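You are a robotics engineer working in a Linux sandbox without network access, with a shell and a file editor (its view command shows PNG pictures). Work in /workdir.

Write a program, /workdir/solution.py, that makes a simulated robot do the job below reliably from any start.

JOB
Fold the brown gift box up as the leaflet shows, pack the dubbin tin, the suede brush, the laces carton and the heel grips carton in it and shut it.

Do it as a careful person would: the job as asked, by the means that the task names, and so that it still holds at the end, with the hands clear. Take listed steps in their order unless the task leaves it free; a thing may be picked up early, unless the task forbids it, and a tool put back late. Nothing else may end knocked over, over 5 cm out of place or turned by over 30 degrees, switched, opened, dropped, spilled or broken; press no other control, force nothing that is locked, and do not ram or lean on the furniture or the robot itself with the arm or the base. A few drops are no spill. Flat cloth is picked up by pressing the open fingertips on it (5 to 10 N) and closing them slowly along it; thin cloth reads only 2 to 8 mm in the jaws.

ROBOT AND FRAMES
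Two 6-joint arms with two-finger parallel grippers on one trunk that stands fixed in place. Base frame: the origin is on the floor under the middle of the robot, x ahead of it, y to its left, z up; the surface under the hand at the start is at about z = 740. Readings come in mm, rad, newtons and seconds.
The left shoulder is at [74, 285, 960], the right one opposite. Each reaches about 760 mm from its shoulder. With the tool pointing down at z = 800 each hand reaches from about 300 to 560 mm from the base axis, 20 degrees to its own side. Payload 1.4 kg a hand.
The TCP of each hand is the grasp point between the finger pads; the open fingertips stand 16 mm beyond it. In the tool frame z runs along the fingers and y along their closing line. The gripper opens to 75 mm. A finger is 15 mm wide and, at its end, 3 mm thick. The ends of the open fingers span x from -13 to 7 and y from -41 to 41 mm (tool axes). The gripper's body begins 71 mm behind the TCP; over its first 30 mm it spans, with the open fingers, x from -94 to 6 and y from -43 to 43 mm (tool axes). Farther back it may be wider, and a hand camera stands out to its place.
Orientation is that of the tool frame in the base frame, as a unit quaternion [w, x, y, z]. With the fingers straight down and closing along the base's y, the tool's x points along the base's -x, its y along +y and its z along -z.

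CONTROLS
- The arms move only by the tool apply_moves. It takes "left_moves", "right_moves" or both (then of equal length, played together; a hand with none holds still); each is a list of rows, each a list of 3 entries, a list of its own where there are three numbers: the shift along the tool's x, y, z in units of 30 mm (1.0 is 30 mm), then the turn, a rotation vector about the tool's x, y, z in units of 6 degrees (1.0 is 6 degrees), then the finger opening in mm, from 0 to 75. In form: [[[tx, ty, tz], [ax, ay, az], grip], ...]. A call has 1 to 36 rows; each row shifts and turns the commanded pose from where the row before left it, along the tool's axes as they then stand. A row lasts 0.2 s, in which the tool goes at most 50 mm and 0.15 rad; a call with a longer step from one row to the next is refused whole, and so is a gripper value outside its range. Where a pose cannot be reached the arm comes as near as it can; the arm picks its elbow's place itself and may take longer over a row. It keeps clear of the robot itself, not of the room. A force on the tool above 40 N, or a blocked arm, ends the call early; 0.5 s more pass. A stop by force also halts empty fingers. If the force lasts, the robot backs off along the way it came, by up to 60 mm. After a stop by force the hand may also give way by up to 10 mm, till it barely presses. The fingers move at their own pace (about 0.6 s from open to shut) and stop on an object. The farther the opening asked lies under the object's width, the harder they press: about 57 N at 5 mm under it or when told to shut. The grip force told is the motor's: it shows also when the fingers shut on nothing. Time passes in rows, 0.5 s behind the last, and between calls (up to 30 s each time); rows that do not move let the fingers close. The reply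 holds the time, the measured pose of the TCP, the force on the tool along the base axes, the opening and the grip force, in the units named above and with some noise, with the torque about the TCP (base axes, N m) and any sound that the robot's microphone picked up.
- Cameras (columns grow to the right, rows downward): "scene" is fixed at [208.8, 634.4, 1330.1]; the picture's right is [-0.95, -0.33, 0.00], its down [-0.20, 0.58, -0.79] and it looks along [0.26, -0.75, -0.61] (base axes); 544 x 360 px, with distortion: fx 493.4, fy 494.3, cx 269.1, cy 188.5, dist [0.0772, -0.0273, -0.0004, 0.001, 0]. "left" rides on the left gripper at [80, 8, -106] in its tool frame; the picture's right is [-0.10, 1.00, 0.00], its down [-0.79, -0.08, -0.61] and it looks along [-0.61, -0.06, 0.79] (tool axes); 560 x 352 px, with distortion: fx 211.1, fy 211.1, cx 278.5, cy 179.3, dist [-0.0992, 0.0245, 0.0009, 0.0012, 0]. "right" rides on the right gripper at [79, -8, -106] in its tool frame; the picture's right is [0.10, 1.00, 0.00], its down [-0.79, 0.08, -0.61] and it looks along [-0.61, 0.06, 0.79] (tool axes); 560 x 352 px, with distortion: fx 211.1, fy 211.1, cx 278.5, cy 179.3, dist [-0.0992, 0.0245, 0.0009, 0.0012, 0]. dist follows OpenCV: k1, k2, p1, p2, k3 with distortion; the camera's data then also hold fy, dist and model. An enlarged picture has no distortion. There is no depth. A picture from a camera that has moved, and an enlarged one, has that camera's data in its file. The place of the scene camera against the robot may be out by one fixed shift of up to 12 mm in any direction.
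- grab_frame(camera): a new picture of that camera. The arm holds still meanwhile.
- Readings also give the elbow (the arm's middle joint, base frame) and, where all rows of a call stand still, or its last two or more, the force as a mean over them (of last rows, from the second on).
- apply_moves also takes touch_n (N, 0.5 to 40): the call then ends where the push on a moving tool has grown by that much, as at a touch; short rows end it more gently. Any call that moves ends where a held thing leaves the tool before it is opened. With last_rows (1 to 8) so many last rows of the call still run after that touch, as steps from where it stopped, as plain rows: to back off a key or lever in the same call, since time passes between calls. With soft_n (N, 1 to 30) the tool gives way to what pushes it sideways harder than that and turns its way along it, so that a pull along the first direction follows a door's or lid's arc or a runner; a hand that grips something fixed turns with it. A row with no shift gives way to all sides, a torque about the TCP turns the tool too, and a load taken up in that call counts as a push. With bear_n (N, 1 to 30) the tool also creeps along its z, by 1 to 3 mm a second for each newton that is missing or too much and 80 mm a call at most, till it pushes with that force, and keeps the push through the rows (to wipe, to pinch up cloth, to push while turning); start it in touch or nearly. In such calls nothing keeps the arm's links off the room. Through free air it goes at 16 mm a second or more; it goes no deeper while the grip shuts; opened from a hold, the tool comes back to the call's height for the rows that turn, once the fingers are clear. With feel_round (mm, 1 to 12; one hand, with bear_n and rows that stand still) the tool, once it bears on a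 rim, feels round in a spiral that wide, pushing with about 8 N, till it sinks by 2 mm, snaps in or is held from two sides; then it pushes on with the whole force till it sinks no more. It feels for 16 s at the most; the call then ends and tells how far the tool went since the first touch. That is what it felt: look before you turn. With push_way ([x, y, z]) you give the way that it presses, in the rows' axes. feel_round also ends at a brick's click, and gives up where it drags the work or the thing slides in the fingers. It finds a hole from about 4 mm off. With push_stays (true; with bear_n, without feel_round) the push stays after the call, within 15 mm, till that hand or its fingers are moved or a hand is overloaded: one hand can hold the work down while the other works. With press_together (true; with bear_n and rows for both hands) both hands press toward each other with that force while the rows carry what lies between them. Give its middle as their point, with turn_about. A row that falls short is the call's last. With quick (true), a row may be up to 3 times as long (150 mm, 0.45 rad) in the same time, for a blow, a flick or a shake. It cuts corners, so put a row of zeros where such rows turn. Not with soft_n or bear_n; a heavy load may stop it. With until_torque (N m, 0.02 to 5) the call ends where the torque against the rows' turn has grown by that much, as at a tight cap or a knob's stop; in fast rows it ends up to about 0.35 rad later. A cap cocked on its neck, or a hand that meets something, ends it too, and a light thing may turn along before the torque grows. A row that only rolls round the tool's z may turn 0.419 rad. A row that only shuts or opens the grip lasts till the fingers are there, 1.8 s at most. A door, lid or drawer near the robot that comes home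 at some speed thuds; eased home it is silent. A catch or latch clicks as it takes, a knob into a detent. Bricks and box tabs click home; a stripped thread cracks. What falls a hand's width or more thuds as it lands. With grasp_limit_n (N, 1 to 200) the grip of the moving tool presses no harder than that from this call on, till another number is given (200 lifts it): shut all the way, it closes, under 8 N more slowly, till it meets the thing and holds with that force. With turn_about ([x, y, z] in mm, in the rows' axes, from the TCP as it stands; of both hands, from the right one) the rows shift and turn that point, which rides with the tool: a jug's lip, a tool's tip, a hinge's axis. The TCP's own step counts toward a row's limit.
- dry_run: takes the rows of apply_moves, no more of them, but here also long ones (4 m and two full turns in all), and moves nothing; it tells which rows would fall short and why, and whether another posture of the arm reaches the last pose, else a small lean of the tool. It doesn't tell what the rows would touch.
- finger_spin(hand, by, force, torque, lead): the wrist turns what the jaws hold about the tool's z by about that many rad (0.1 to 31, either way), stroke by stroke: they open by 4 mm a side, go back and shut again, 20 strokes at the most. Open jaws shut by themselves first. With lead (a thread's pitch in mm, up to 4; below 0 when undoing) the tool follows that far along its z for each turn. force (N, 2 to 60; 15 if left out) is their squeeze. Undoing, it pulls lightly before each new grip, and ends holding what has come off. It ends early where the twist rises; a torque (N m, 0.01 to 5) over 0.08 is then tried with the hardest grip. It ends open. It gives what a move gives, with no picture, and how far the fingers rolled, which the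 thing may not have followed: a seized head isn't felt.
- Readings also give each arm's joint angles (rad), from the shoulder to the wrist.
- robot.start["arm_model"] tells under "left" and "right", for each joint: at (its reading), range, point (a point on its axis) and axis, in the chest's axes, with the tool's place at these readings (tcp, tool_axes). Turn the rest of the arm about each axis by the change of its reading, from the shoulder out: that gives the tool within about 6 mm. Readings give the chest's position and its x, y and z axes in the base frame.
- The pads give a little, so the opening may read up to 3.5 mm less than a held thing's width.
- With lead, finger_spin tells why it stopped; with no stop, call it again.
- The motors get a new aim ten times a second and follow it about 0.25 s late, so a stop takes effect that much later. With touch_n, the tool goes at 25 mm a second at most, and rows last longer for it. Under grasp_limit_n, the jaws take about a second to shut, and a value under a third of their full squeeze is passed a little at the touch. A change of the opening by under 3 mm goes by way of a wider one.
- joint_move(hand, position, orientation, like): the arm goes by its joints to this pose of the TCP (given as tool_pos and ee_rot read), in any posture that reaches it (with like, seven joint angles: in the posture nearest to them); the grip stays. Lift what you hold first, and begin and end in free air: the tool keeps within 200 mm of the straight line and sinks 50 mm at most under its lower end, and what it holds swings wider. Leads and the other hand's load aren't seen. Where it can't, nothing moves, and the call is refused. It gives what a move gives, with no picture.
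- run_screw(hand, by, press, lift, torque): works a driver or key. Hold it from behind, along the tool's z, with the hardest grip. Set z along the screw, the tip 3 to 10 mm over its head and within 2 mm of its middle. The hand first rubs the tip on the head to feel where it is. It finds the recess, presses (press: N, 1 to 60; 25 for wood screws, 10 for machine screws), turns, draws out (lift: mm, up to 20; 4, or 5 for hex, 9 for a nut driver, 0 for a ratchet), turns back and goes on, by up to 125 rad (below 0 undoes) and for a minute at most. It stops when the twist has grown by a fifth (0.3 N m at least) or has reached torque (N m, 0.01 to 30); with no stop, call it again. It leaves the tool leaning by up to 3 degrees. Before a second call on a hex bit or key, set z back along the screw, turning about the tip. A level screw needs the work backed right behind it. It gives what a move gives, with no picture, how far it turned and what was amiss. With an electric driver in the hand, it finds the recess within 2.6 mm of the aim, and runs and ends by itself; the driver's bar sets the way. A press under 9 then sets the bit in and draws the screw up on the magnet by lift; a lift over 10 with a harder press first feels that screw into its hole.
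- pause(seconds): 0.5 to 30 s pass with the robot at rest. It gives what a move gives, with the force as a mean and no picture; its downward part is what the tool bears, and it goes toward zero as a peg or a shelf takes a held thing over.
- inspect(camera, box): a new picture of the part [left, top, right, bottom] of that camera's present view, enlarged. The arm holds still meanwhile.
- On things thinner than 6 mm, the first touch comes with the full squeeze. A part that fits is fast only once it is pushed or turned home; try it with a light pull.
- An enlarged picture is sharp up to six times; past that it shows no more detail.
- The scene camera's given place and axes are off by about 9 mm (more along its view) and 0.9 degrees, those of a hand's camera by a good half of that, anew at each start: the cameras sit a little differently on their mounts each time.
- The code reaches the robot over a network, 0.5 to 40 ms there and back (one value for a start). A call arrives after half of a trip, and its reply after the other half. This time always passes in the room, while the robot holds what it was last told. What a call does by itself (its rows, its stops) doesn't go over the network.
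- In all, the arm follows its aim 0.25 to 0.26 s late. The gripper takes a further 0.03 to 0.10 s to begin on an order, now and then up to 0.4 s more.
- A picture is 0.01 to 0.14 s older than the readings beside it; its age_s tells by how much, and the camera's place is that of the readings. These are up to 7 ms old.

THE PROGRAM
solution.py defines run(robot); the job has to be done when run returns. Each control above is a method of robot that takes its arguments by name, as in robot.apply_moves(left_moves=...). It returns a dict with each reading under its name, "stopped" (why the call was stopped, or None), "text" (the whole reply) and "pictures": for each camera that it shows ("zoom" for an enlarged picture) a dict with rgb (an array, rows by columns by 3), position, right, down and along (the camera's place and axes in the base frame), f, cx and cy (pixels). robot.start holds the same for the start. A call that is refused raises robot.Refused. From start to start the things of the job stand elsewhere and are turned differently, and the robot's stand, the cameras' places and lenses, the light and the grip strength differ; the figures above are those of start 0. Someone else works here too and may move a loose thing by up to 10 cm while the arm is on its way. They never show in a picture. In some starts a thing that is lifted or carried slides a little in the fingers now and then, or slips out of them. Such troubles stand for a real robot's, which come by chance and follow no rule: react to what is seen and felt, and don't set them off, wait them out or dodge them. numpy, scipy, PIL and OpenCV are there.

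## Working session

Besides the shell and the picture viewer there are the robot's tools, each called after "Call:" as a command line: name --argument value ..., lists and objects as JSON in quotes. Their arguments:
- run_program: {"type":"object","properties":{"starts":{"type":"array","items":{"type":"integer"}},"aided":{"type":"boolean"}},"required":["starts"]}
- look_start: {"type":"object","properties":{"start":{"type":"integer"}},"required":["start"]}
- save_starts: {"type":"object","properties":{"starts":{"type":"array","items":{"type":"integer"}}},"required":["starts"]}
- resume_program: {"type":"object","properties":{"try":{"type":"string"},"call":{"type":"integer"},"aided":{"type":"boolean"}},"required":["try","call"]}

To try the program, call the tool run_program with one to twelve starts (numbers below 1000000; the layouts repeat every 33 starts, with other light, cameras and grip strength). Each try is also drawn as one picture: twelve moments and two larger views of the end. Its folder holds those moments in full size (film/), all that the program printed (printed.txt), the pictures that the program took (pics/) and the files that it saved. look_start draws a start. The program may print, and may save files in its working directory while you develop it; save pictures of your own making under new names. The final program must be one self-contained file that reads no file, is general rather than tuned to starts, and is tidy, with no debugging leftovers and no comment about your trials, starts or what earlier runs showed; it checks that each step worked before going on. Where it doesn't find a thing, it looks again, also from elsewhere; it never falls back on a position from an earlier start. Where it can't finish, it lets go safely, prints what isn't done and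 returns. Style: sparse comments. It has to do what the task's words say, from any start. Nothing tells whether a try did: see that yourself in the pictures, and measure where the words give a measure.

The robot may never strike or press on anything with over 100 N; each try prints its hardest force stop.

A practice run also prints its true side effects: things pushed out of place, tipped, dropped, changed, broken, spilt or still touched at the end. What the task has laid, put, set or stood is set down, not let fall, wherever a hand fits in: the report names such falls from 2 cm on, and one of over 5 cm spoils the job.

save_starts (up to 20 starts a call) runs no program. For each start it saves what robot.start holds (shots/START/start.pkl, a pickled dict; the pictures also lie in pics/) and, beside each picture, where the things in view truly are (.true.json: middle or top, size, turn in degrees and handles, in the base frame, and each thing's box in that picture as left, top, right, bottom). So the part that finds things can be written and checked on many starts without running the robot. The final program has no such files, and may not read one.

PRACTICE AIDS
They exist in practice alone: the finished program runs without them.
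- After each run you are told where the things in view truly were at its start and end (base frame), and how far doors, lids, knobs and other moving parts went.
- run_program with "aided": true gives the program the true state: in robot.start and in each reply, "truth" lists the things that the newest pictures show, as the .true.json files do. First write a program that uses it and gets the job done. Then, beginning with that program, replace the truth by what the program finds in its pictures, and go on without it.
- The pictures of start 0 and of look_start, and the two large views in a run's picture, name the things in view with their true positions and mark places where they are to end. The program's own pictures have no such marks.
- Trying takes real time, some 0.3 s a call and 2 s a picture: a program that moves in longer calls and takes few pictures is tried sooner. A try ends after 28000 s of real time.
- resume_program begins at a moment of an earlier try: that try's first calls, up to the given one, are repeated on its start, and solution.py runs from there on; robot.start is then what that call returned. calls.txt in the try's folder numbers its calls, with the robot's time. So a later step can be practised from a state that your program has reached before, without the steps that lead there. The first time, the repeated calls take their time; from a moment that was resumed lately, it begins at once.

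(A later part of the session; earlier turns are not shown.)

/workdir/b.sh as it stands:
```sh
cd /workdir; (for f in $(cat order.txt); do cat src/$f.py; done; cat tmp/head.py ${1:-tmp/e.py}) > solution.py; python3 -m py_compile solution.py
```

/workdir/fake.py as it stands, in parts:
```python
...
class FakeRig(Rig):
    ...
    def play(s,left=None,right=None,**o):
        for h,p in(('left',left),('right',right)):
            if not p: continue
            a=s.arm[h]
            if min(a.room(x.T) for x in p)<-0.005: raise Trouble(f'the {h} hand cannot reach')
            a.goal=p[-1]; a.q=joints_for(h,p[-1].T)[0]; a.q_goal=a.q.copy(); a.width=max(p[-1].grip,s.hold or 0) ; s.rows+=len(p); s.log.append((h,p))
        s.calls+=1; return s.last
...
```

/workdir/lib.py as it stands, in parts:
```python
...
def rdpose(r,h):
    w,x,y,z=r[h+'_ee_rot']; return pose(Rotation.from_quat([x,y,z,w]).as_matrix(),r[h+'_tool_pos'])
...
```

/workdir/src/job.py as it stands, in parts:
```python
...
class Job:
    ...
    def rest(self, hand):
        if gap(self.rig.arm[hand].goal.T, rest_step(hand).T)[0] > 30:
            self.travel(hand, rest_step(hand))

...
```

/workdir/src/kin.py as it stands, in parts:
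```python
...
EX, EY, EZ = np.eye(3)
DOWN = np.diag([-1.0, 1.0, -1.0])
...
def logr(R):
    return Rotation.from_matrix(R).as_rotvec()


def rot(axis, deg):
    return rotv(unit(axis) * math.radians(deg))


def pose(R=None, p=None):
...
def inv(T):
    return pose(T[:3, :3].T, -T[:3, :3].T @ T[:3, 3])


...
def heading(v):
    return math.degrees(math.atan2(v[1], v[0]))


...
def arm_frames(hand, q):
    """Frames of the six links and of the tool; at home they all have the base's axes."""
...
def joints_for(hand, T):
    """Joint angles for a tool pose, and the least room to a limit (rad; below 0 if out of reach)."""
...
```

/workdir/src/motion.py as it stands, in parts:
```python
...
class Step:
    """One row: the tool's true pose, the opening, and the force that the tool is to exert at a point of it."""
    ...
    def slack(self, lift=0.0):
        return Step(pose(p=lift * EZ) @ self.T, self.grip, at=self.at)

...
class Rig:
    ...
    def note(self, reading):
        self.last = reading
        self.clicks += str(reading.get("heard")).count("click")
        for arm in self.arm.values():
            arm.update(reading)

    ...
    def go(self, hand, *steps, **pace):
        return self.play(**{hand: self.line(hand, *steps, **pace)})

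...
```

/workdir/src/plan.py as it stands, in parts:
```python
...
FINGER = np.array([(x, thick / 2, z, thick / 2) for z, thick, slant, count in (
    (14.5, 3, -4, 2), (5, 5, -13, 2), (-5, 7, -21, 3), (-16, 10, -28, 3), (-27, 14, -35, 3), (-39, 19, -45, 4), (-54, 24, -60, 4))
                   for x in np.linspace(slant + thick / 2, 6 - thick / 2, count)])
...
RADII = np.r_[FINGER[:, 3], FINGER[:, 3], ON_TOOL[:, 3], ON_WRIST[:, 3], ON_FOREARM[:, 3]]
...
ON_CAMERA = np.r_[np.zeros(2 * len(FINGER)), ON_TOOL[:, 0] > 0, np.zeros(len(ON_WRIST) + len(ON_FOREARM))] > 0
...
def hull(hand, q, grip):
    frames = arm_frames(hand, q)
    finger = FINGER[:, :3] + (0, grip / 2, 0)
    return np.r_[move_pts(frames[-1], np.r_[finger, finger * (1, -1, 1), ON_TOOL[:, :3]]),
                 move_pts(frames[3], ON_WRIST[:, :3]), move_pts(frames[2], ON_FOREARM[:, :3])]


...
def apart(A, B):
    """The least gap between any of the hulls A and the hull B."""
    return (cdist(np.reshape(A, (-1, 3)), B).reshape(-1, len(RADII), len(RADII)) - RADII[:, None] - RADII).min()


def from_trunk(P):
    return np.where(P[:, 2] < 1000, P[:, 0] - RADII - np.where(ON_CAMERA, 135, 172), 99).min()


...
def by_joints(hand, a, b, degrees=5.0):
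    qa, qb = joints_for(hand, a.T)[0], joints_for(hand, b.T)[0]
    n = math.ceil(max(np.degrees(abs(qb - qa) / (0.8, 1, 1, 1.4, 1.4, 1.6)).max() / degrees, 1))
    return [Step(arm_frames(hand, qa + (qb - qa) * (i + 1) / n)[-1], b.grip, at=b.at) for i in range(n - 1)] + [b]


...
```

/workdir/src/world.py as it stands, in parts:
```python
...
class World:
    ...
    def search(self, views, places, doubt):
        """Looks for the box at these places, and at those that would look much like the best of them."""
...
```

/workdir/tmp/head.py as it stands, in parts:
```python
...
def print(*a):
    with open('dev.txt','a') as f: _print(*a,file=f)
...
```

```bash
cd /workdir && cat tmp/head.py tmp/e.py dev.py rr.sh pm.py tmp/c1.py lib.py py; nproc
```

```text
import sys,glob,os,pickle,copy,traceback; sys.path.insert(0,'/workdir')
from dev import *
TN={'front':'front wall','rim':'wall top','inner':'inner wall','back':'back wall','lid':'lid','flap':'lid flap'}
for _s,_n in((1,'left'),(-1,'right')):
    TN['side',_s]=_n+' side'; TN['front ear',_s]=_n+' front ear'; TN['back ear',_s]=_n+' back ear'; TN['wing',_s]=_n+' lid wing'
_pic=World.picture
def _picture(W,hand,held=None):
    v=_pic(W,hand,held)
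    W.rig.robot.meta[W.rig.robot.n]=dict(mean=W.mean.copy(),cov=W.cov.copy(),mount=W.rig.arm[hand].mount,mask=np.packbits(v.mask))
    return v
World.picture=_picture
def errs(W,r):
    T={t['name']:t for t in r.get('truth') or []}; B=true_box(T.values(),pose,rot,EZ); out=''
    if B is not None: out=f"d{(W.place[:2]-B[:2,3]).round().astype(int).tolist()}{wrap(W.place[2]-heading(B[:3,0])):+.0f}"
    for k,n in TN.items():
        t=T.get('brown gift box '+n)
        if t and abs(t['now']-W.angles[k])>4: out+=f" !{SHORT[n]}~{W.angles[k]:.0f}"
    return out
_take=World.take
def _tk(W,hand,*a,**k):
    ok=_take(W,hand,*a,**k); print(W.rig.robot.n,'look',hand,'ok' if ok else 'BAD',f'q={W.fit.quality:.2f} n={W.fit.count}',errs(W,W.reply),tsum(W.reply)); return ok
World.take=_tk
_print=print
def print(*a):
    with open('dev.txt','a') as f: _print(*a,file=f)
def mark(J,h,tag='',cam=None,box=None):
    if not J.robot.start.get('truth'): return
    rig=J.rig; a=rig.arm[h]; W=J.world; snd=[l for l in rig.last['text'].split('\n') if 'sound' in l.lower() or 'click' in l.lower()]
    r=rig.robot.inspect(camera=cam or h,box=list(box)) if box else rig.robot.grab_frame(camera=cam or h)
    T=inv(W.box)@a.true(); G=inv(W.box)@a.goal.T
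    print(rig.robot.n,tag,'at',move_pts(T,a.goal.at),'err',move_pts(T,a.goal.at)-move_pts(G,a.goal.at),'F',a.force@W.box[:3,:3],'w',a.width,rig.last[h+'_grip_force'],tsum(r),*snd)
Job.mark=mark
def zoom(J,p=(0,0,20),half=90):
    v=View(J.scene0); c=v.pixels(move_pts(J.world.box,p)); c=np.clip(c,(half,half*.66),v.size-(half,half*.66))
    J.robot.inspect(camera='scene',box=[int(c[0]-half),int(c[1]-half*.66),int(c[0]+half),int(c[1]+half*.66)])
def ckpt(J,name):
    r=J.robot; r.pause(seconds=0.5); J.rig.note(r.log[-1][2])
    W={k:v for k,v in J.world.__dict__.items() if k not in('rig','fit','view','reply','seen')}
    arms={h:{**a.__dict__,'goal':a.goal.__dict__} for h,a in J.rig.arm.items()}
    j={k:v for k,v in J.__dict__.items() if k not in('robot','rig','world')}; j['clicks']=J.rig.clicks
    for k in('items','packed'): j[k]={n:(i.T,tuple(i.size)) for n,i in j[k].items()}
    os.makedirs('/workdir/ck',exist_ok=True)
    pickle.dump((name,r.n,W,arms,j),open(f"ck_{name}_{r.n}_{J.rig.last['clock']:.1f}.pkl",'wb')); print('CKPT',name,'call',r.n)
def restore(J):
    fs=sorted(glob.glob(f"/workdir/runs/*/ck_*_{J.robot.start['clock']:.1f}.pkl"),key=os.path.getmtime)
    mid=None
    if not fs:
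        fs=glob.glob(MID[0]); mid=pickle.load(open(MID[1],'rb'))[MID[2]][3]
    name,n,W,arms,j=pickle.load(open(fs[-1],'rb')); J.robot.n=n; J.robot.n0=n
    J.world=World.__new__(World); J.world.__dict__.update(W); J.world.rig=J.rig; J.rig.clicks=j.pop('clicks',0); J.__dict__.update(j)
    for k in('items','packed'): setattr(J,k,{n:Item(n,*a) for n,a in getattr(J,k).items()})
    for h,a in arms.items():
        g=Step(np.eye(4),0); g.__dict__.update(a['goal']); J.rig.arm[h].__dict__.update({**a,'goal':g})
    if mid:
        for h,(aim,T,qg,way) in mid.items():
            a=J.rig.arm[h]; a.aim,a.q_goal,a.way=aim,qg,way; a.goal=Step(T,a.goal.grip); a.update(J.robot.start)
    print('resumed',name,n); return name
def run(robot):
    robot=Logged(robot); J=Job(robot); rig=J.rig; n=None; t0=time.time()
    robot.extra=lambda:{h:(a.aim.copy(),a.goal.T.copy(),a.q_goal.copy(),a.way.copy()) for h,a in rig.arm.items()}
    try:
        done=restore(J) if robot.start['clock']>0.01 else None
        if done is None: J.scene0=robot.start['pictures']['scene']
        STAGES=[(n.replace('the ','').replace(' ','-'),f) for n,f in stages(J)]; names=[n for n,_ in STAGES]
        for n,f in STAGES[names.index(done)+1 if done in names else 0:]:
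            if not J.attempt(f): raise Trouble('gave up')
            ckpt(J,n); print('   cpu',round(time.process_time()),'real',round(time.time()-t0))
            if n=='find-things': item_errs(J); print(J.low,J.high,J.work)
            if n.startswith('pack'): lies(J,'scene')
        _print('ALL DONE',robot.n,round(time.time()-t0))
    except Exception as e:
        str(e)=='gave up' or print(traceback.format_exc()); _print('TROUBLE in',n,robot.n,repr(e))
        for c in('scene','left','right'): print(robot.n+1,tsum(robot.grab_frame(camera=c)))
    finally: robot.save()
def item_errs(J):
    for t in J.robot.start.get('truth') or []:
        if t['name'] in J.items:
            T=J.items[t['name']].T; print('   item',t['name'],T[:2,3]-t['centre'][:2],round((heading(T[:3,0])-t['yaw']+90)%180-90))
def lies(J,cam):
    for t in J.robot.grab_frame(camera=cam).get('truth') or []:
        if t['name'] in J.packed: print('   lies',t['name'],move_pts(inv(J.world.box),t['centre']),round(wrap(t['yaw']-J.world.place[2])),t['tilt'])
def stages(J): return J.steps()
"""Development harness: logs every call."""
import pickle, atexit, time
import numpy as np
np.set_printoptions(precision=1,suppress=True,linewidth=170)
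class Logged:
    def __init__(s,robot):
        s.r=robot; s.start=robot.start; s.Refused=robot.Refused; s.log=[('start',{},robot.start,None)]; s.extra=None; s.n=0; s.n0=0; s.meta={}
    def __getattr__(s,name):
        f=getattr(s.r,name)
        def call(**kw):
            s.n+=1
            r=f(**kw)
            s.log.append((name,kw,r,s.extra() if s.extra else None)); return r
        return call
    def save(s): pickle.dump([('skip',{},{},None)]*s.n0+s.log,open('log.pkl','wb')); pickle.dump(s.meta,open('meta.pkl','wb'))
def true_box(truth,pose,rot,EZ):
    b=[t for t in truth if t['name']=='brown gift box']
    if not b: return None
    b=b[0]
    return pose(rot(EZ,b['yaw']+90),(b['centre'][0],b['centre'][1],740))
SHORT={'left side':'Ls','right side':'Rs','left front ear':'Lfe','right front ear':'Rfe','left back ear':'Lbe','right back ear':'Rbe','front wall':'fw','wall top':'wt','inner wall':'iw','back wall':'bw','lid':'lid','lid flap':'flap','left lid wing':'Lw','right lid wing':'Rw'}
def tsum(r):
    out=[]
    for t in r.get('truth') or []:
        n=t['name']
        if n=='brown gift box': out.append(f"box{[int(x) for x in t['centre']]}y{t['yaw']+90:.0f}t{t['tilt']}")
        elif n.startswith('brown') and 'now' in t and abs(t['now'])>0.5: out.append(f"{SHORT[n[15:]]}={t['now']:.0f}")
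    return ' '.join(out)
# rr.sh pattern [grep -v regex] [width]
cd /workdir; for d in $(ls -d runs/$1*); do echo "== $d"; grep -vE "${2:-^\$}" $d/dev.txt | sed -E 's/ at \[[^]]*\]//; s/ +/ /g' | cut -c1-${3:-150}; done
# pm.py run ncol scale calls... : montage of logged pictures by call number (a:b ranges allowed)
import sys,pickle,glob,os,numpy as np,cv2
from PIL import Image
run=sys.argv[1]
if run=='-': run=max(glob.glob('/workdir/runs/*'),key=os.path.getmtime)
else: run=sorted(glob.glob(f'/workdir/runs/{run}*'))[0]
L=pickle.load(open(run+'/log.pkl','rb')); ncol=int(sys.argv[2]); sc=float(sys.argv[3]); ks=[]
for a in sys.argv[4:] or [f'1:{len(L)}']:
    ks+=list(range(*map(int,a.split(':')))) if ':' in a else [int(a)]
ims=[]
for k in ks:
    if k<len(L):
      for n,p in (L[k][2].get('pictures') or {}).items():
        im=np.ascontiguousarray(p['rgb']); f=sc*560/im.shape[1]; im=cv2.resize(im,None,fx=f,fy=f,interpolation=cv2.INTER_AREA if f<1 else cv2.INTER_CUBIC)
        cv2.putText(im,f"{k} {L[k][1].get('camera','')}",(4,14),0,.5,(255,255,0),1,cv2.LINE_AA); ims.append(im)
h=max(i.shape[0] for i in ims); w=max(i.shape[1] for i in ims); M=np.zeros(((len(ims)+ncol-1)//ncol*h,ncol*w,3),np.uint8)
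for k,i in enumerate(ims): M[k//ncol*h:k//ncol*h+i.shape[0],k%ncol*w:k%ncol*w+i.shape[1]]=i
Image.fromarray(M).save('/workdir/tmp/m.png'); print(run,len(ims))
from lib import *
run=sys.argv[1]; h=sys.argv[2]; a,b=int(sys.argv[3]),int(sys.argv[4])
L=pickle.load(open(glob.glob(f'runs/{run}*')[0]+'/log.pkl','rb'))
for i in range(a,b+1):
    n,kw,r,C=L[i]
    if h+'_tool_pos' not in r: print(i,n,tsum(r)); continue
    T=rdpose(r,h); aim=C[h][0]
    q=joints_for(h,T)[0]; qa=joints_for(h,aim)[0]
    print(i,n,len(kw.get(h+'_moves',[])),'t',round(r['clock'],1),'pos',T[:3,3],'lead',np.round(gap(T,aim)),'dq',np.degrees(qa-q),'q',np.degrees(q).round(),'F',r[h+'_ft_force'],'w',r[h+'_gripper_width'],r['stopped'] and r['stopped'][:50])
import sys,pickle,time,glob,os,json; sys.path.insert(0,'/workdir')
for _f in open('/workdir/order.txt').read().split(): exec(compile(open(f'/workdir/src/{_f}.py').read(),_f,'exec'))
from dev import *
from PIL import Image
def rdpose(r,h):
    w,x,y,z=r[h+'_ee_rot']; return pose(Rotation.from_quat([x,y,z,w]).as_matrix(),r[h+'_tool_pos'])
def draw(v,cam,angles,im=None,col=(0,255,255),sc=1):
    im=cv2.resize(v.rgb,None,fx=sc,fy=sc,interpolation=cv2.INTER_CUBIC) if im is None else im
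    s=Sight(v,cam,angles,1)
    for p,f,c in zip(s.px,s.face,s.crease):
        cv2.circle(im,tuple((((p+.5)*sc-.5)*16).astype(int).tolist()),int(16*1.0),(255,0,0) if f else (0,0,255) if c else col,-1,cv2.LINE_AA,4)
    return im
def sheet(ims,ncol,fn='/workdir/tmp/m.png'):
    h=max(i.shape[0] for i in ims); w=max(i.shape[1] for i in ims); nr=(len(ims)+ncol-1)//ncol
    M=np.zeros((nr*h,ncol*w,3),np.uint8)
    for k,i in enumerate(ims): M[k//ncol*h:k//ncol*h+i.shape[0],k%ncol*w:k%ncol*w+i.shape[1]]=i
    Image.fromarray(M).save(fn)
def hand_views(L):
    last=None
    for i,(n,kw,r,C) in enumerate(L):
        if 'left_tool_pos' in r: last=r
        if n in('grab_frame','inspect') and kw['camera']!='scene':
            h=kw['camera']; v=View(list(r['pictures'].values())[0]); T=rdpose(last,h)
            v.mask=finger_mask(v,T,last[h+'_gripper_width'])
            yield i,h,v,T,last,r,C
def shot_truth(s):
    T={}
    for c in('scene','left','right'):
        d=json.load(open(f'/workdir/shots/{s}/pics/000_{c}.true.json'))
        for t in d['things']: T[t['name']]=t
    return T
#!/bin/sh
cd /workdir; PYTHONPATH=$PYTHONPATH:/workdir exec python3 "$@"
2
```

```bash
cd /workdir && ./py tmp/c1.py 074_start0 left 165 192 | cut -c1-190; sh rr.sh 074_start0 '^$' 130 | tail -32 | head -22
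```

```text
165 apply_moves 1 t 306.2 pos [424.2 213.5 805.4] lead [11.  2.] dq [-0.3 -1.1 -0.8  0.8 -0.4  0.8] q [12. 38. 94. 45. 88.  9.] F [-1.8, 0.4, -3.3] w 27.4 None
166 apply_moves 5 t 307.7 pos [424.5 213.3 767.6] lead [10.  1.] dq [-0.3  1.3  0.5 -0.9 -0.5  0.4] q [12. 42. 96. 38. 88.  9.] F [0.8, 0.1, 2.4] w 27.4 None
167 apply_moves 1 t 308.4 pos [422.3 213.8 767.7] lead [4. 2.] dq [-0.2  1.3 -1.2  1.2 -0.4  0.4] q [12. 42. 96. 38. 88.  9.] F [-7.2, 1.1, 2.0] w 27.4 None
168 apply_moves 1 t 309.1 pos [423.4 211.9 769. ] lead [3. 1.] dq [ 0.   1.2 -1.3  1.  -0.4  0.3] q [12. 43. 96. 39. 88.  9.] F [-7.4, 2.7, 1.5] w 27.4 None
169 apply_moves 4 t 310.5 pos [426.7 210.9 755.6] lead [16.  1.] dq [ 0.   1.9  0.9 -1.4 -0.3  0.3] q [12. 44. 97. 36. 88.  9.] F [-2.8, 1.4, 6.8] w 27.4 None
170 grab_frame box[368, -118, 741]y22t0 Rfe=-1 Rs=80
171 apply_moves 3 t 311.6 pos [419.  210.3 758.1] lead [11.  1.] dq [-0.1 -1.3 -0.5  0.9  0.  -0. ] q [12. 44. 97. 38. 88. 10.] F [1.9, -1.2, -2.7] w 46.4 None
172 apply_moves 7 t 313.5 pos [423.1 210.1 825.5] lead [13.  1.] dq [-0.  -1.3 -1.1  1.3  0.   0.1] q [12. 36. 92. 49. 88. 10.] F [-0.4, -0.1, -4.3] w 46.4 None
173 grab_frame box[368, -118, 741]y22t0 Rfe=-1 Rs=80
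174 apply_moves 12 t 317.3 pos [294.  -49.4 828.4] lead [8. 3.] dq [ 0.3 -1.6  1.  -1.   1.2  2.2] q [ 58.  35.  93.  45. 108.  78.] F [4.3, -7.4, -1.3] w 40.3 None
175 grab_frame box[368, -118, 741]y22t0 Ls=78 Rfe=-1 Rs=80
176 apply_moves 4 t 318.8 pos [294.1 -51.8 790.6] lead [19.  1.] dq [ 0.   2.   1.5 -2.7  0.7  1. ] q [ 58.  38.  97.  37. 109.  81.] F [-0.8, -0.4, 3.3] w 40.3 None
177 apply_moves 1 t 319.5 pos [295.1 -53.  790.9] lead [28.  3.] dq [-0.2  2.8  2.1 -3.7 -1.4 -1.7] q [ 58.  38.  97.  37. 109.  81.] F [0.8, -0.2, 3.2] w 40.3 None
178 apply_moves 1 t 320.3 pos [295.  -53.  790.8] lead [37.  4.] dq [-0.4  3.6  2.7 -4.6 -2.  -2.4] q [ 58.  38.  97.  37. 109.  81.] F [0.7, -0.5, 3.5] w 40.3 None
179 apply_moves 1 t 321.0 pos [295.  -52.9 790.7] lead [45.  5.] dq [-0.6  4.4  3.2 -5.4 -2.6 -3.1] q [ 58.  38.  97.  37. 109.  81.] F [0.7, -0.7, 3.2] w 40.3 None
180 apply_moves 1 t 324.0 pos [296.  -54.6 790.4] lead [45.  5.] dq [-0.7  4.4  3.2 -5.  -2.8 -3.3] q [ 58.  38.  97.  36. 109.  81.] F [0.4, 0.2, 4.3] w 2.3 None
181 apply_moves 36 t 331.8 pos [485.1  31.3 828.5] lead [61. 23.] dq [  0.9  20.8 -28.9  19.3  -6.6 -22.3] q [ 31.  44.  79.  36.  75. -46.] F [-9.5, 4.3, 0.8] w 2.3 None
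182 apply_moves 6 t 333.5 pos [513.3   7.1 832.1] lead [54.  7.] dq [ 0.5  9.2 -6.3  3.5 -3.1 -4.4] q [ 31.  56.  56.  51.  72. -64.] F [-10.1, 7.2, -0.9] w 2.3 None
183 apply_moves 1 t 334.3 pos [507.4   5.4 790.5] lead [60.  8.] dq [ 0.7 10.6 -8.1  3.9 -3.1 -4.3] q [ 31.  62.  53.  53.  70. -67.] F [-12.4, 6.4, 2.5] w 2.3 None
184 apply_moves 1 t 335.0 pos [508.1   4.7 790. ] lead [65.  7.] dq [ 1.  11.3 -8.3  3.2 -2.9 -3.7] q [ 31.  63.  51.  54.  70. -68.] F [-11.6, 8.2, 2.8] w 2.3 None
185 apply_moves 2 t 335.9 pos [520.7  -2.8 790.2] lead [66.  3.] dq [ 0.6 11.  -7.2 -0.6  0.7 -0.9] q [ 32.  64.  50.  51.  72. -62.] F [-12.3, 7.1, 5.0] w 2.3 None
186 apply_moves 1 t 336.9 pos [529.6  -0.3 781.8] lead [59.  5.] dq [ 0.6  9.8 -6.8  1.4 -1.8 -1.9] q [ 32.  65.  49.  49.  75. -61.] F [-5.0, 3.5, 1.3] w 40.3 None
187 apply_moves 4 t 338.4 pos [510.3  14.1 825.1] lead [47.  5.] dq [  0.   11.5 -12.3   5.5  -1.5  -2.5] q [ 32.  64.  42.  63.  75. -57.] F [-12.9, 7.9, -1.2] w 40.3 None
188 grab_frame box[419, -13, 741]y266t0 Ls=78 fw=1 Rw=1 Rs=80
189 apply_moves 11 t 341.4 pos [314.  -19.5 855.5] lead [25.  3.] dq [-0.8  1.4  3.5 -4.5 -2.  -2.9] q [ 56.  38.  82.  56.  93. -35.] F [5.0, -7.7, -0.2] w 40.3 None
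190 grab_frame box[419, -13, 741]y266t0 Rs=80 fw=1 Rw=1 Ls=78
191 apply_moves 4 t 342.9 pos [313.5 -19.1 812.4] lead [44.  5.] dq [-0.4  5.   2.  -4.2 -2.7 -3.2] q [ 56.  41.  87.  47.  93. -34.] F [0.6, -0.1, 2.1] w 40.3 None
192 apply_moves 1 t 343.6 pos [310.3 -13.1 781.9] lead [43.  4.] dq [-0.4  4.7  2.2 -4.3 -2.1 -3. ] q [ 56.  45.  88.  45.  94. -32.] F [1.2, 0.7, 1.7] w 40.3 None
161 gripped err [ 0.7 0.4 -2.2] F [ 2.9 -3.5 -1.1] w 27.4 27.9 box[368, -118, 741]y22t0 Rfe=-1 Ls=78 Rs=80
170 down err [ 0.4 -2.4 -2.3] F [-2. 2.4 6.8] w 27.4 28.0 box[368, -118, 741]y22t0 Rfe=-1 Rs=80
 find suede brush 0.38 [423.3 228.8 178.5] 0 [4.3 0. ]
shift left [-30. 101.5 1.5] 1 20 [400. 10. -98.]
175 look left ok q=0.41 n=255 d[-1, 8]+3 box[368, -118, 741]y22t0 Ls=78 Rfe=-1 Rs=80
188 look left ok q=0.44 n=285 d[0, 7]+2 box[419, -13, 741]y266t0 Ls=78 fw=1 Rw=1 Rs=80
shift left [ 0. -101.5 1.5] -1 0 [400. 10. -98.]
190 look left ok q=0.48 n=256 d[-2, 6]+1 box[419, -13, 741]y266t0 Rs=80 fw=1 Rw=1 Ls=78
202 look left ok q=0.41 n=262 d[-6, 7]+1 !Rs~79 box[376, -6, 742]y-86t0 Rs=64 Rw=1 Ls=78
shift left [ 0. -101.5 1.5] -1 0 [400. 10. -98.]
204 look left ok q=0.46 n=248 d[-5, 6]+2 !Rs~79 box[376, -6, 742]y-86t0 Rs=64 Rw=1
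216 look left ok q=0.49 n=233 d[-4, 8]+2 box[405, 6, 742]y267t0 Rs=77 fw=1
shift left [ 0. -101.5 1.5] -1 0 [400. 10. -98.]
218 look left ok q=0.49 n=238 d[-3, 8]+2 box[405, 6, 742]y267t0 Rs=77 fw=1
230 look left ok q=0.39 n=275 d[-2, 7]+2 !Rs~78 box[386, 14, 742]y269t0 Rs=68 fw=1 Ls=77
shift left [ 0. -101.5 1.5] -1 0 [400. 10. -98.]
232 look left ok q=0.46 n=250 d[-3, 4]+2 !Rs~78 box[386, 14, 742]y269t0 Rs=68 fw=1 Ls=77
244 look left ok q=0.44 n=248 d[-5, 6]+1 !Rs~78 box[358, 24, 742]y270t0 Rs=65
shift left [ 0. -101.5 1.5] -1 0 [400. 10. -98.]
246 look left ok q=0.48 n=238 d[-4, 6]+2 !Rs~78 box[358, 24, 742]y270t0 Rs=65
258 look left ok q=0.42 n=188 d[7, -5]+1 !Rs~78 box[362, 21, 742]y-90t0 Rs=70 Ls=77
shift left [ 0. -101.5 1.5] -1 0 [400. 10. -98.]
```

```bash
cd /workdir && cat > tmp/c5.py <<'E'
from lib import *
L=pickle.load(open('runs/074_start0/log.pkl','rb'))
for i in (174,176,177,181):
    r=L[i][2]; print(i,[k for k in r if not k.startswith(('left_','right_'))]); print('\n'.join(l[:200] for l in r['text'].split('\n') if not l.startswith(('left_','right_','chest'))))
    h='left'; q=joints_for(h,L[i][3][h][0])[0]; P=hull(h,q,40); k=np.argmin(np.where(P[:,2]<1000,P[:,0]-RADII,999)); print('aim min x',(P[:,0]-RADII)[k],k,P[k],from_trunk(P), 'right',r['right_tool_pos'])
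    q=joints_for(h,rdpose(r,h))[0]; P=hull(h,q,40); print('read',from_trunk(P), apart(P,hull('right',joints_for('right',rdpose(r,'right'))[0],75)), P[ON_CAMERA].round())
E
./py tmp/c5.py
```

```text
174 ['stopped', 'text', 'clock', "left joints allow a turn about the tool's z of", 'chest position', 'chest axes', 'truth', 'pictures']
clock: 317.3
left joints allow a turn about the tool's z of: [3.665, -0.524]
aim min x 159.26561246510448 60 [181.3 -93.6 913.3] 24.265612465104482 right [255.8, -294.5, 905.8]
read 22.50676782300104 101.546675216377 [[246. -62. 938.]
 [225. -71. 930.]
 [203. -80. 922.]
 [180. -89. 909.]]
176 ['stopped', 'text', 'clock', 'left hand out of reach, approached as far as the arm can', "left joints allow a turn about the tool's z of", 'chest position', 'chest axes', 'truth', 'pictures']
clock: 318.8
left hand out of reach, approached as far as the arm can: row 4 (row 4: the arm would meet the robot's body; short by 7.0 mm and 0.0 rad)
left joints allow a turn about the tool's z of: [0.0, -0.524]
aim min x 157.48688835075222 60 [179.5 -92.8 850.1] 22.486888350752224 right [255.8, -294.5, 905.8]
read 22.564521982875362 93.10697172356436 [[245. -64. 900.]
 [224. -73. 891.]
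 [202. -83. 883.]
 [180. -94. 870.]]
177 ['stopped', 'text', 'clock', 'left hand out of reach, approached as far as the arm can', "left joints allow a turn about the tool's z of", 'chest position', 'chest axes', 'truth', 'pictures']
clock: 319.5
left hand out of reach, approached as far as the arm can: row 1 (row 1: the arm would meet the robot's body; short by 10.0 mm and 0.052 rad)
left joints allow a turn about the tool's z of: [0.0, -0.524]
aim min x 153.55697698017184 60 [175.6 -86.9 846.6] 18.55697698017184 right [255.7, -294.5, 905.8]
read 23.50470274134929 93.16899840003387 [[246. -64. 900.]
 [224. -74. 892.]
 [203. -84. 883.]
 [181. -95. 870.]]
181 ['stopped', 'text', 'clock', "left joints allow a turn about the tool's z of", 'chest position', 'chest axes', 'truth', 'pictures']
clock: 331.8
left joints allow a turn about the tool's z of: [1.222, -2.967]
aim min x 439.1600330747294 42 [452.2 -35.6 887.5] 99.0 right [254.8, -294.6, 905.5]
read 99.0 237.96325445135687 [[463.  88. 932.]
 [460. 111. 922.]
 [457. 133. 911.]
 [454. 157. 895.]]
```

```bash
cd /workdir && cat > tmp/e_dry.py <<'E'
def rows_to(aim,Ts,grip):
    out=[]
    for T in Ts:
        D=inv(aim)@T; out.append([(D[:3,3]/30).tolist(),(np.degrees(logr(D[:3,:3]))/6).tolist(),grip]); aim=T
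    return out
def probe(J):
    rig=J.rig; rng=np.random.default_rng(int(rig.arm['left'].q[0]*1e4)); res=[]
    J.rest('right'); h='left'; arm=rig.arm[h]
    rig.play(left=by_joints(h,arm.goal,Step(pose(DOWN,(380,100,900)),60)))
    t0=time.time()
    while len(res)<70 and time.time()-t0<200:
        y,z=rng.uniform(-120,300),rng.choice((758,790,850,930)); roll=rng.choice(np.arange(-180,180,30))
        R=rot(EY,rng.choice((0,0,10,20,-15)))@rot(EX,rng.choice((0,0,15,-15)))@rot(EZ,roll)@DOWN; g=float(rng.choice((0,40,75)))
        xs=np.arange(340,150,-2.)
        ok=[x for x in xs if from_trunk(hull(h,joints_for(h,pose(R,(x,y,z)))[0],g))<45]
        if not ok: continue
        xs=ok[0]-2.5*np.arange(30); Ts=[pose(R,(x,y,z)) for x in xs]
        if min(joints_for(h,T)[1] for T in Ts)<0.03: continue
        pre=[s.T for s in by_joints(h,Step(arm.aim,g),Step(Ts[0],g),1000)]
        qa,qb=joints_for(h,arm.aim)[0],joints_for(h,Ts[0])[0]
        pre=[arm_frames(h,qa+(qb-qa)*t)[-1] for t in (.2,.4,.6,.8)]
        r=J.robot.dry_run(left_moves=rows_to(arm.aim,pre+Ts,g)); res.append((Ts,g,r['text']))
    pickle.dump(res,open('dry.pkl','wb')); print(len(res),time.time()-t0); print(res[0][2][:600])
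def jm(J):
    rig=J.rig
    def show(tag):
        for h,a in rig.arm.items(): print(tag,h,round(rig.last['clock'],1),'dq',np.degrees(joints_for(h,a.aim)[0]-a.q),'pos',a.read[:3,3],'aim',a.aim[:3,3])
    def jmove(h,T):
        x,y,z,w=Rotation.from_matrix(T[:3,:3]).as_quat(); rig.note(J.robot.joint_move(hand=h,position=T[:3,3].tolist(),orientation=[w,x,y,z])); print([l[:100] for l in rig.last['text'].split('\n') if not l.startswith(('left_','right_','chest'))])
    a=rig.arm['left']; show('start')
    rig.go('right',Step(pose(DOWN,(330,-200,800)),0),Step(pose(DOWN,(330,-200,850)),0)); show('r up')
    jmove('left',a.aim); show('same')
    rig.play(left=[a.goal]); show('still')
    J.robot.apply_moves(left_moves=[[[0,1,0],[0,0,1],60]]); rig.play(left=[a.goal]); show('off')
    jmove('left',a.aim); show('back'); rig.play(left=[a.goal]); show('still')
    rig.go('left',a.goal.slack(30)); show('up'); rig.go('left',a.goal.slack(-30)); show('down'); rig.go('left',a.goal.slack(30)); show('up')
    jmove('left',a.aim); show('same'); rig.go('left',a.goal.slack(-30)); show('down'); rig.go('left',a.goal.slack(30)); show('up')
def stages(J): return [('probe',lambda:probe(J)),('jm',lambda:jm(J))]
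E
sh b.sh tmp/e_dry.py
```

```text
(no output)
```

Call:
run_program --starts '[0,26]' --aided true

```text
start 0: the program ran to its end; ended at 20 s after 87 calls; force stops 0; side effects: none; picture: runs/075_start0/film.png
truly, at the start (base frame, mm): brown gift box middle [367.0, -118.0, 741.0], turned -68.0 degrees; dubbin tin middle [206.0, 142.0, 751.0], turned -173.0 degrees; brown gift box inside top [369.0, -118.0, 743.0], turned -68.0 degrees; suede brush middle [353.0, 160.0, 753.0], turned -151.0 degrees; laces carton middle [397.0, -375.0, 749.0], turned -166.0 degrees; heel grips carton middle [220.0, -340.0, 749.0], turned -87.0 degrees; brown gift box left side middle [321.0, -4.0, 741.0], turned to 0.0 degrees (shut 90.0, open 0.0); brown gift box left front ear middle [237.0, -39.0, 741.0], turned to -0.0 degrees (shut 90.0, open 0.0); brown gift box left back ear middle [404.0, 29.0, 741.0], turned to 0.0 degrees (shut 90.0, open 0.0); brown gift box right front ear middle [329.0, -267.0, 741.0], turned to -0.0 degrees (shut 90.0, open 0.0); brown gift box right side middle [414.0, -233.0, 741.0], turned to 0.0 degrees (shut 90.0, open 0.0); brown gift box front wall middle [285.0, -152.0, 741.0], turned to -0.0 degrees (shut 90.0, open 0.0); brown gift box wall top middle [262.0, -161.0, 741.0], turned to -0.0 degrees (shut 90.0, open 0.0); brown gift box inner wall middle [239.0, -170.0, 741.0], turned to 0.0 degrees (shut 90.0, open 0.0); brown gift box left lid wing middle [488.0, 52.0, 741.0], turned to 0.0 degrees (shut 90.0, open 0.0); brown gift box back wall middle [450.0, -85.0, 741.0], turned to -0.0 degrees (shut 90.0, open 0.0)
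truly, at the end (base frame, mm): brown gift box middle [367.0, -118.0, 741.0], turned -68.0 degrees; dubbin tin middle [206.0, 142.0, 751.0], turned -173.0 degrees; brown gift box inside top [369.0, -118.0, 743.0], turned -68.0 degrees; suede brush middle [353.0, 160.0, 753.0], turned -151.0 degrees; laces carton middle [397.0, -375.0, 749.0], turned -166.0 degrees; heel grips carton middle [220.0, -340.0, 749.0], turned -87.0 degrees; brown gift box front wall middle [285.0, -152.0, 741.0], turned to -0.0 degrees (shut 90.0, open 0.0); brown gift box right front ear middle [329.0, -267.0, 741.0], turned to -0.0 degrees (shut 90.0, open 0.0); brown gift box wall top middle [262.0, -161.0, 741.0], turned to -0.0 degrees (shut 90.0, open 0.0); brown gift box right side middle [414.0, -233.0, 741.0], turned to 0.0 degrees (shut 90.0, open 0.0); brown gift box inner wall middle [239.0, -170.0, 741.0], turned to 0.0 degrees (shut 90.0, open 0.0); brown gift box back wall middle [450.0, -85.0, 741.0], turned to -0.0 degrees (shut 90.0, open 0.0); brown gift box right back ear middle [496.0, -199.0, 741.0], turned to 0.0 degrees (shut 90.0, open 0.0); brown gift box left back ear middle [404.0, 29.0, 741.0], turned to 0.0 degrees (shut 90.0, open 0.0); brown gift box left front ear middle [237.0, -39.0, 741.0], turned to -0.0 degrees (shut 90.0, open 0.0); brown gift box left side middle [321.0, -4.0, 741.0], turned to 0.0 degrees (shut 90.0, open 0.0)
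truly, parts that move: brown gift box left side turns from 90 (shut) to 0 (open) degrees: 0 at the start, 0 to 0 on the way, 0 at the end; brown gift box left front ear turns from 90 (shut) to 0 (open) degrees: -0 at the start, -0 to -0 on the way, -0 at the end; brown gift box left back ear turns from 90 (shut) to 0 (open) degrees: 0 at the start, 0 to 0 on the way, 0 at the end; brown gift box right front ear turns from 90 (shut) to 0 (open) degrees: -0 at the start, -0 to -0 on the way, -0 at the end; brown gift box right side turns from 90 (shut) to 0 (open) degrees: 0 at the start, 0 to 0 on the way, 0 at the end; brown gift box front wall turns from 90 (shut) to 0 (open) degrees: -0 at the start, -0 to -0 on the way, -0 at the end; brown gift box wall top turns from 90 (shut) to 0 (open) degrees: -0 at the start, -0 to -0 on the way, -0 at the end; brown gift box inner wall turns from 90 (shut) to 0 (open) degrees: 0 at the start, 0 to 0 on the way, 0 at the end
ALL DONE 87 48

start 26: the program ran to its end; ended at 21 s after 87 calls; force stops 0; side effects: none; picture: runs/075_start26/film.png
truly, at the start (base frame, mm): brown gift box middle [333.0, -115.0, 741.0], turned 131.0 degrees; dubbin tin middle [196.0, 86.0, 751.0], turned -36.0 degrees; brown gift box inside top [332.0, -117.0, 743.0], turned 131.0 degrees; suede brush middle [342.0, 179.0, 753.0], turned 11.0 degrees; laces carton middle [412.0, -417.0, 749.0], turned 113.0 degrees; heel grips carton middle [548.0, -384.0, 749.0], turned 53.0 degrees; brown gift box right side middle [253.0, -22.0, 741.0], turned to 0.0 degrees (shut 90.0, open 0.0); brown gift box right front ear middle [322.0, 37.0, 741.0], turned to -0.0 degrees (shut 90.0, open 0.0); brown gift box right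 back ear middle [186.0, -80.0, 741.0], turned to 0.0 degrees (shut 90.0, open 0.0); brown gift box front wall middle [401.0, -57.0, 741.0], turned to -0.0 degrees (shut 90.0, open 0.0); brown gift box wall top middle [419.0, -41.0, 741.0], turned to -0.0 degrees (shut 90.0, open 0.0); brown gift box left lid wing middle [273.0, -316.0, 741.0], turned to 0.0 degrees (shut 90.0, open 0.0); brown gift box inner wall middle [438.0, -25.0, 741.0], turned to -0.0 degrees (shut 90.0, open 0.0); brown gift box left back ear middle [345.0, -266.0, 741.0], turned to 0.0 degrees (shut 90.0, open 0.0); brown gift box lid middle [201.0, -228.0, 741.0], turned to -0.0 degrees (shut 90.0, open 0.0); brown gift box back wall middle [265.0, -174.0, 741.0], turned to -0.0 degrees (shut 90.0, open 0.0)
truly, at the end (base frame, mm): brown gift box middle [333.0, -115.0, 741.0], turned 131.0 degrees; dubbin tin middle [196.0, 86.0, 751.0], turned -36.0 degrees; brown gift box inside top [332.0, -117.0, 743.0], turned 131.0 degrees; suede brush middle [342.0, 179.0, 753.0], turned 11.0 degrees; laces carton middle [412.0, -417.0, 749.0], turned 113.0 degrees; heel grips carton middle [548.0, -384.0, 749.0], turned 53.0 degrees; brown gift box left back ear middle [345.0, -266.0, 741.0], turned to 0.0 degrees (shut 90.0, open 0.0); brown gift box back wall middle [265.0, -174.0, 741.0], turned to -0.0 degrees (shut 90.0, open 0.0); brown gift box left side middle [413.0, -209.0, 741.0], turned to 0.0 degrees (shut 90.0, open 0.0); brown gift box left lid wing middle [273.0, -316.0, 741.0], turned to 0.0 degrees (shut 90.0, open 0.0); brown gift box lid middle [201.0, -228.0, 741.0], turned to -0.0 degrees (shut 90.0, open 0.0); brown gift box left front ear middle [482.0, -149.0, 741.0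], turned to -0.0 degrees (shut 90.0, open 0.0); brown gift box front wall middle [401.0, -57.0, 741.0], turned to -0.0 degrees (shut 90.0, open 0.0); brown gift box right front ear middle [322.0, 37.0, 741.0], turned to -0.0 degrees (shut 90.0, open 0.0); brown gift box wall top middle [419.0, -41.0, 741.0], turned to -0.0 degrees (shut 90.0, open 0.0); brown gift box right back ear middle [186.0, -80.0, 741.0], turned to 0.0 degrees (shut 90.0, open 0.0)
truly, parts that move: brown gift box right side turns from 90 (shut) to 0 (open) degrees: 0 at the start, 0 to 0 on the way, 0 at the end; brown gift box right front ear turns from 90 (shut) to 0 (open) degrees: -0 at the start, -0 to -0 on the way, -0 at the end; brown gift box right back ear turns from 90 (shut) to 0 (open) degrees: 0 at the start, 0 to 0 on the way, 0 at the end; brown gift box front wall turns from 90 (shut) to 0 (open) degrees: -0 at the start, -0 to -0 on the way, -0 at the end; brown gift box wall top turns from 90 (shut) to 0 (open) degrees: -0 at the start, -0 to -0 on the way, -0 at the end; brown gift box left lid wing turns from 90 (shut) to 0 (open) degrees: 0 at the start, 0 to 0 on the way, 0 at the end; brown gift box inner wall turns from 90 (shut) to 0 (open) degrees: -0 at the start, -0 to -0 on the way, -0 at the end; brown gift box left back ear turns from 90 (shut) to 0 (open) degrees: 0 at the start, 0 to 0 on the way, 0 at the end
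ALL DONE 87 49
```

```bash
cd /workdir && cat runs/075_start0/dev.txt | grep -v right_ | cut -c1-220 | head -50; cat > tmp/c6.py <<'E'
from lib import *
import re
rows=[]
for run in ('075_start0','075_start26'):
  for Ts,g,t in pickle.load(open(f'runs/{run}/dry.pkl','rb')):
    m=re.search(r"row (\d+): the arm would meet the robot's body",t)
    if not m: continue
    k=int(m.group(1))-5
    if k<1: continue
    T=Ts[k]; q=joints_for('left',T)[0]; P=hull('left',q,g); x=P[:,0]-RADII
    nf=2*len(FINGER); grp=dict(fing=x[:nf].min(),body=x[nf:nf+12].min(),shaft=x[nf+12:nf+15].min(),cam=x[nf+15:nf+19].min(),wrist=x[nf+19:nf+23].min())
    b=min(grp,key=grp.get); j=np.argmin(x[:nf+23]); rows.append((run[4:],b,round(grp[b]),P[j,1:].round().tolist(),int(g),round(heading(T[:3,0])),j-nf))
for r in sorted(rows,key=lambda r:(r[0],r[1],r[3][0])): print(r[0],r[1],r[2],r[3],r[4],r[5],r[6],end=' | ')
E
./py tmp/c6.py
```

```text
70 29.130892992019653
left hand would fall short: row 27, 28, 29, 30, 31, 32, 33, 34 (row 27: the arm would meet the robot's body; short by 3.0 mm and 0.0 rad; no clear posture reaches the last pose from here; it does with the tool turned by 
CKPT probe call 73
   cpu 2 real 34
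start left 7.4 dq [-0.2  1.  -0.6 -0.8 -0.9 -0.3] pos [383.8  97.9 900.3] aim [387.9  94.7 896.1]
start right 7.4 dq [ 0.2 -1.1  1.  -0.8  0.6  0.4] pos [ 273.2 -291.1  899.8] aim [ 272.  -291.6  899.3]
r up left 9.3 dq [-0.2  1.  -0.6 -0.7 -0.9 -0.4] pos [384.   97.8 900.3] aim [387.9  94.7 896.1]
r up right 9.3 dq [ 0.2 -0.8 -0.8  2.1  0.5  0.6] pos [ 334.9 -199.7  851.5] aim [ 332.7 -200.5  859.4]
['clock: 10.1']
same left 10.1 dq [-0.3  1.  -0.6 -0.6 -1.  -0.4] pos [384.3  97.6 900.2] aim [387.9  94.7 896.1]
same right 10.1 dq [ 0.2 -0.7 -0.7  0.4  0.5  0.5] pos [ 328.5 -201.8  853.4] aim [ 332.7 -200.5  859.4]
still left 10.8 dq [-0.2  1.  -0.5 -0.5 -0.9 -0.4] pos [385.1  97.3 900.3] aim [387.9  94.7 896.1]
still right 10.8 dq [ 0.2 -0.8 -0.7  0.4  0.5  0.5] pos [ 328.6 -201.8  853.4] aim [ 332.7 -200.5  859.4]
off left 12.2 dq [ 2.9  1.  -3.3  0.6 -0.5  8.4] pos [387.5 124.8 889.9] aim [387.9  94.7 896.1]
off right 12.2 dq [ 0.2 -0.8 -0.7  0.3  0.5  0.5] pos [ 328.7 -201.7  853.5] aim [ 332.7 -200.5  859.4]
['clock: 13.0']
back left 13.0 dq [ 0.3  1.  -1.2  0.6 -0.6  2.1] pos [387.7 100.7 897.2] aim [387.9  94.7 896.1]
back right 13.0 dq [ 0.2 -0.8 -0.7  0.3  0.5  0.5] pos [ 328.7 -201.7  853.6] aim [ 332.7 -200.5  859.4]
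still left 13.7 dq [ 0.2  0.9 -1.   0.5 -0.5  0.5] pos [387.7  98.3 897.6] aim [387.9  94.7 896.1]
still right 13.7 dq [ 0.2 -0.8 -0.6  0.3  0.5  0.5] pos [ 328.8 -201.7  853.7] aim [ 332.7 -200.5  859.4]
up left 14.4 dq [ 0.2 -1.1 -2.1  3.3 -0.5  0.3] pos [382.8 100.8 925.3] aim [377.8 100.1 942.4]
up right 14.4 dq [ 0.1 -0.7 -0.7  0.4  0.4  0.5] pos [ 328.9 -201.6  853.7] aim [ 332.7 -200.5  859.4]
down left 15.4 dq [ 0.2  1.6  0.2 -1.7 -0.5  0.3] pos [376.7 104.  900.6] aim [379.1  99.4 888.7]
down right 15.4 dq [ 0.1 -0.7 -0.7  0.4  0.4  0.5] pos [ 328.9 -201.6  853.8] aim [ 332.7 -200.5  859.4]
up left 16.3 dq [ 0.2 -1.2 -0.7  1.8 -0.4  0.3] pos [382.8 100.4 931.3] aim [377.8 100.1 942.4]
up right 16.3 dq [ 0.1 -0.7 -0.6  0.4  0.4  0.5] pos [ 329.  -201.5  853.9] aim [ 332.7 -200.5  859.4]
['clock: 17.0']
same left 17.0 dq [ 0.2 -1.1 -0.6  0.4 -0.5  0.3] pos [377.7 103.4 932.9] aim [377.8 100.1 942.4]
same right 17.0 dq [ 0.1 -0.7 -0.6  0.4  0.4  0.5] pos [ 329.  -201.5  853.9] aim [ 332.7 -200.5  859.4]
down left 17.9 dq [ 0.1  1.3  0.4 -1.8 -0.5  0.2] pos [376.9 103.4 899.5] aim [379.1  99.4 888.7]
down right 17.9 dq [ 0.1 -0.7 -0.6  0.3  0.4  0.5] pos [ 329.  -201.4  854. ] aim [ 332.7 -200.5  859.4]
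up left 18.9 dq [ 0.2 -1.4 -0.5  1.7 -0.4  0.3] pos [382.8 100.5 930.3] aim [377.8 100.1 942.4]
up right 18.9 dq [ 0.1 -0.7 -0.6  0.3  0.4  0.5] pos [ 329.1 -201.4  854.1] aim [ 332.7 -200.5  859.4]
CKPT jm call 87
   cpu 3 real 48
start0 body 149 [1.0, 921.0] 40 90 6 | start0 body 163 [20.0, 872.0] 0 30 0 | start0 body 169 [59.0, 867.0] 40 58 0 | start0 body 165 [130.0, 815.0] 40 90 0 | start0 body 166 [159.0, 823.0] 75 59 0 | start0 body 145 [169.0, 932.0] 0 90 0 | start0 body 156 [275.0, 913.0] 40 -87 2 | start0 body 147 [318.0, 932.0] 0 -90 2 | start0 body 166 [345.0, 840.0] 40 -60 2 | start0 cam 130 [72.0, 891.0] 0 119 18 | start0 cam 148 [84.0, 972.0] 0 -120 18 | start0 cam 144 [130.0, 882.0] 75 121 18 | start0 cam 132 [152.0, 992.0] 40 148 18 | start0 cam 124 [171.0, 932.0] 0 148 18 | start0 cam 144 [191.0, 882.0] 40 -121 18 | start0 cam 159 [200.0, 895.0] 40 -118 18 | start0 cam 145 [224.0, 906.0] 75 -120 18 | start0 cam 144 [283.0, 874.0] 0 120 18 | start0 cam 127 [291.0, 900.0] 40 148 18 | start0 cam 144 [301.0, 906.0] 0 120 18 | start0 fing 154 [-50.0, 798.0] 75 90 -4 | start0 fing 166 [16.0, 784.0] 40 -118 -41 | start0 fing 155 [17.0, 853.0] 75 -123 -41 | start0 fing 154 [110.0, 812.0] 75 90 -4 | start0 fing 156 [310.0, 849.0] 75 -118 -41 | start0 wrist 158 [-116.0, 987.0] 0 61 22 | start0 wrist 157 [-91.0, 1014.0] 40 31 22 | start0 wrist 157 [-65.0, 987.0] 75 61 22 | start26 body 145 [-60.0, 932.0] 0 90 0 | start26 body 172 [-37.0, 866.0] 40 32 0 | start26 body 163 [-26.0, 867.0] 75 29 0 | start26 body 167 [30.0, 917.0] 40 85 0 | start26 body 166 [60.0, 840.0] 40 60 0 | start26 body 166 [64.0, 872.0] 0 60 0 | start26 body 159 [69.0, 840.0] 0 31 0 | start26 body 152 [78.0, 898.0] 75 32 0 | start26 body 165 [246.0, 868.0] 0 -90 11 | start26 body 168 [382.0, 853.0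] 0 -87 2 | start26 cam 161 [-59.0, 892.0] 0 -123 18 | start26 cam 153 [-21.0, 912.0] 40 -120 18 | start26 cam 144 [-4.0, 874.0] 40 120 18 | start26 cam 159 [8.0, 859.0] 75 -119 18 | start26 cam 151 [91.0, 836.0] 75 -149 18 | start26 cam 152 [108.0, 843.0] 0 180 18 | start26 cam 130 [187.0, 891.0] 75 119 18 | start26 cam 151 [200.0, 850.0] 40 -149 18 | start26 cam 88 [218.0, 1031.0] 0 -119 18 | start26 cam 148 [228.0, 972.0] 0 120 18 | start26 cam 151 [239.0, 847.0] 75 180 18 | start26 cam 121 [261.0, 893.0] 0 148 18 | start26 fing 156 [149.0, 841.0] 75 -118 -22 | start26 fing 156 [175.0, 849.0] 75 118 -20 | start26 fing 169 [245.0, 834.0] 75 65 -4 | start26 fing 152 [289.0, 789.0] 75 95 -20 | start26 fing 155 [310.0, 844.0] 75 -85 -25 | start26 wrist 138 [-40.0, 1026.0] 40 86 22 | start26 wrist 146 [339.0, 1003.0] 40 -63 22 | 
```

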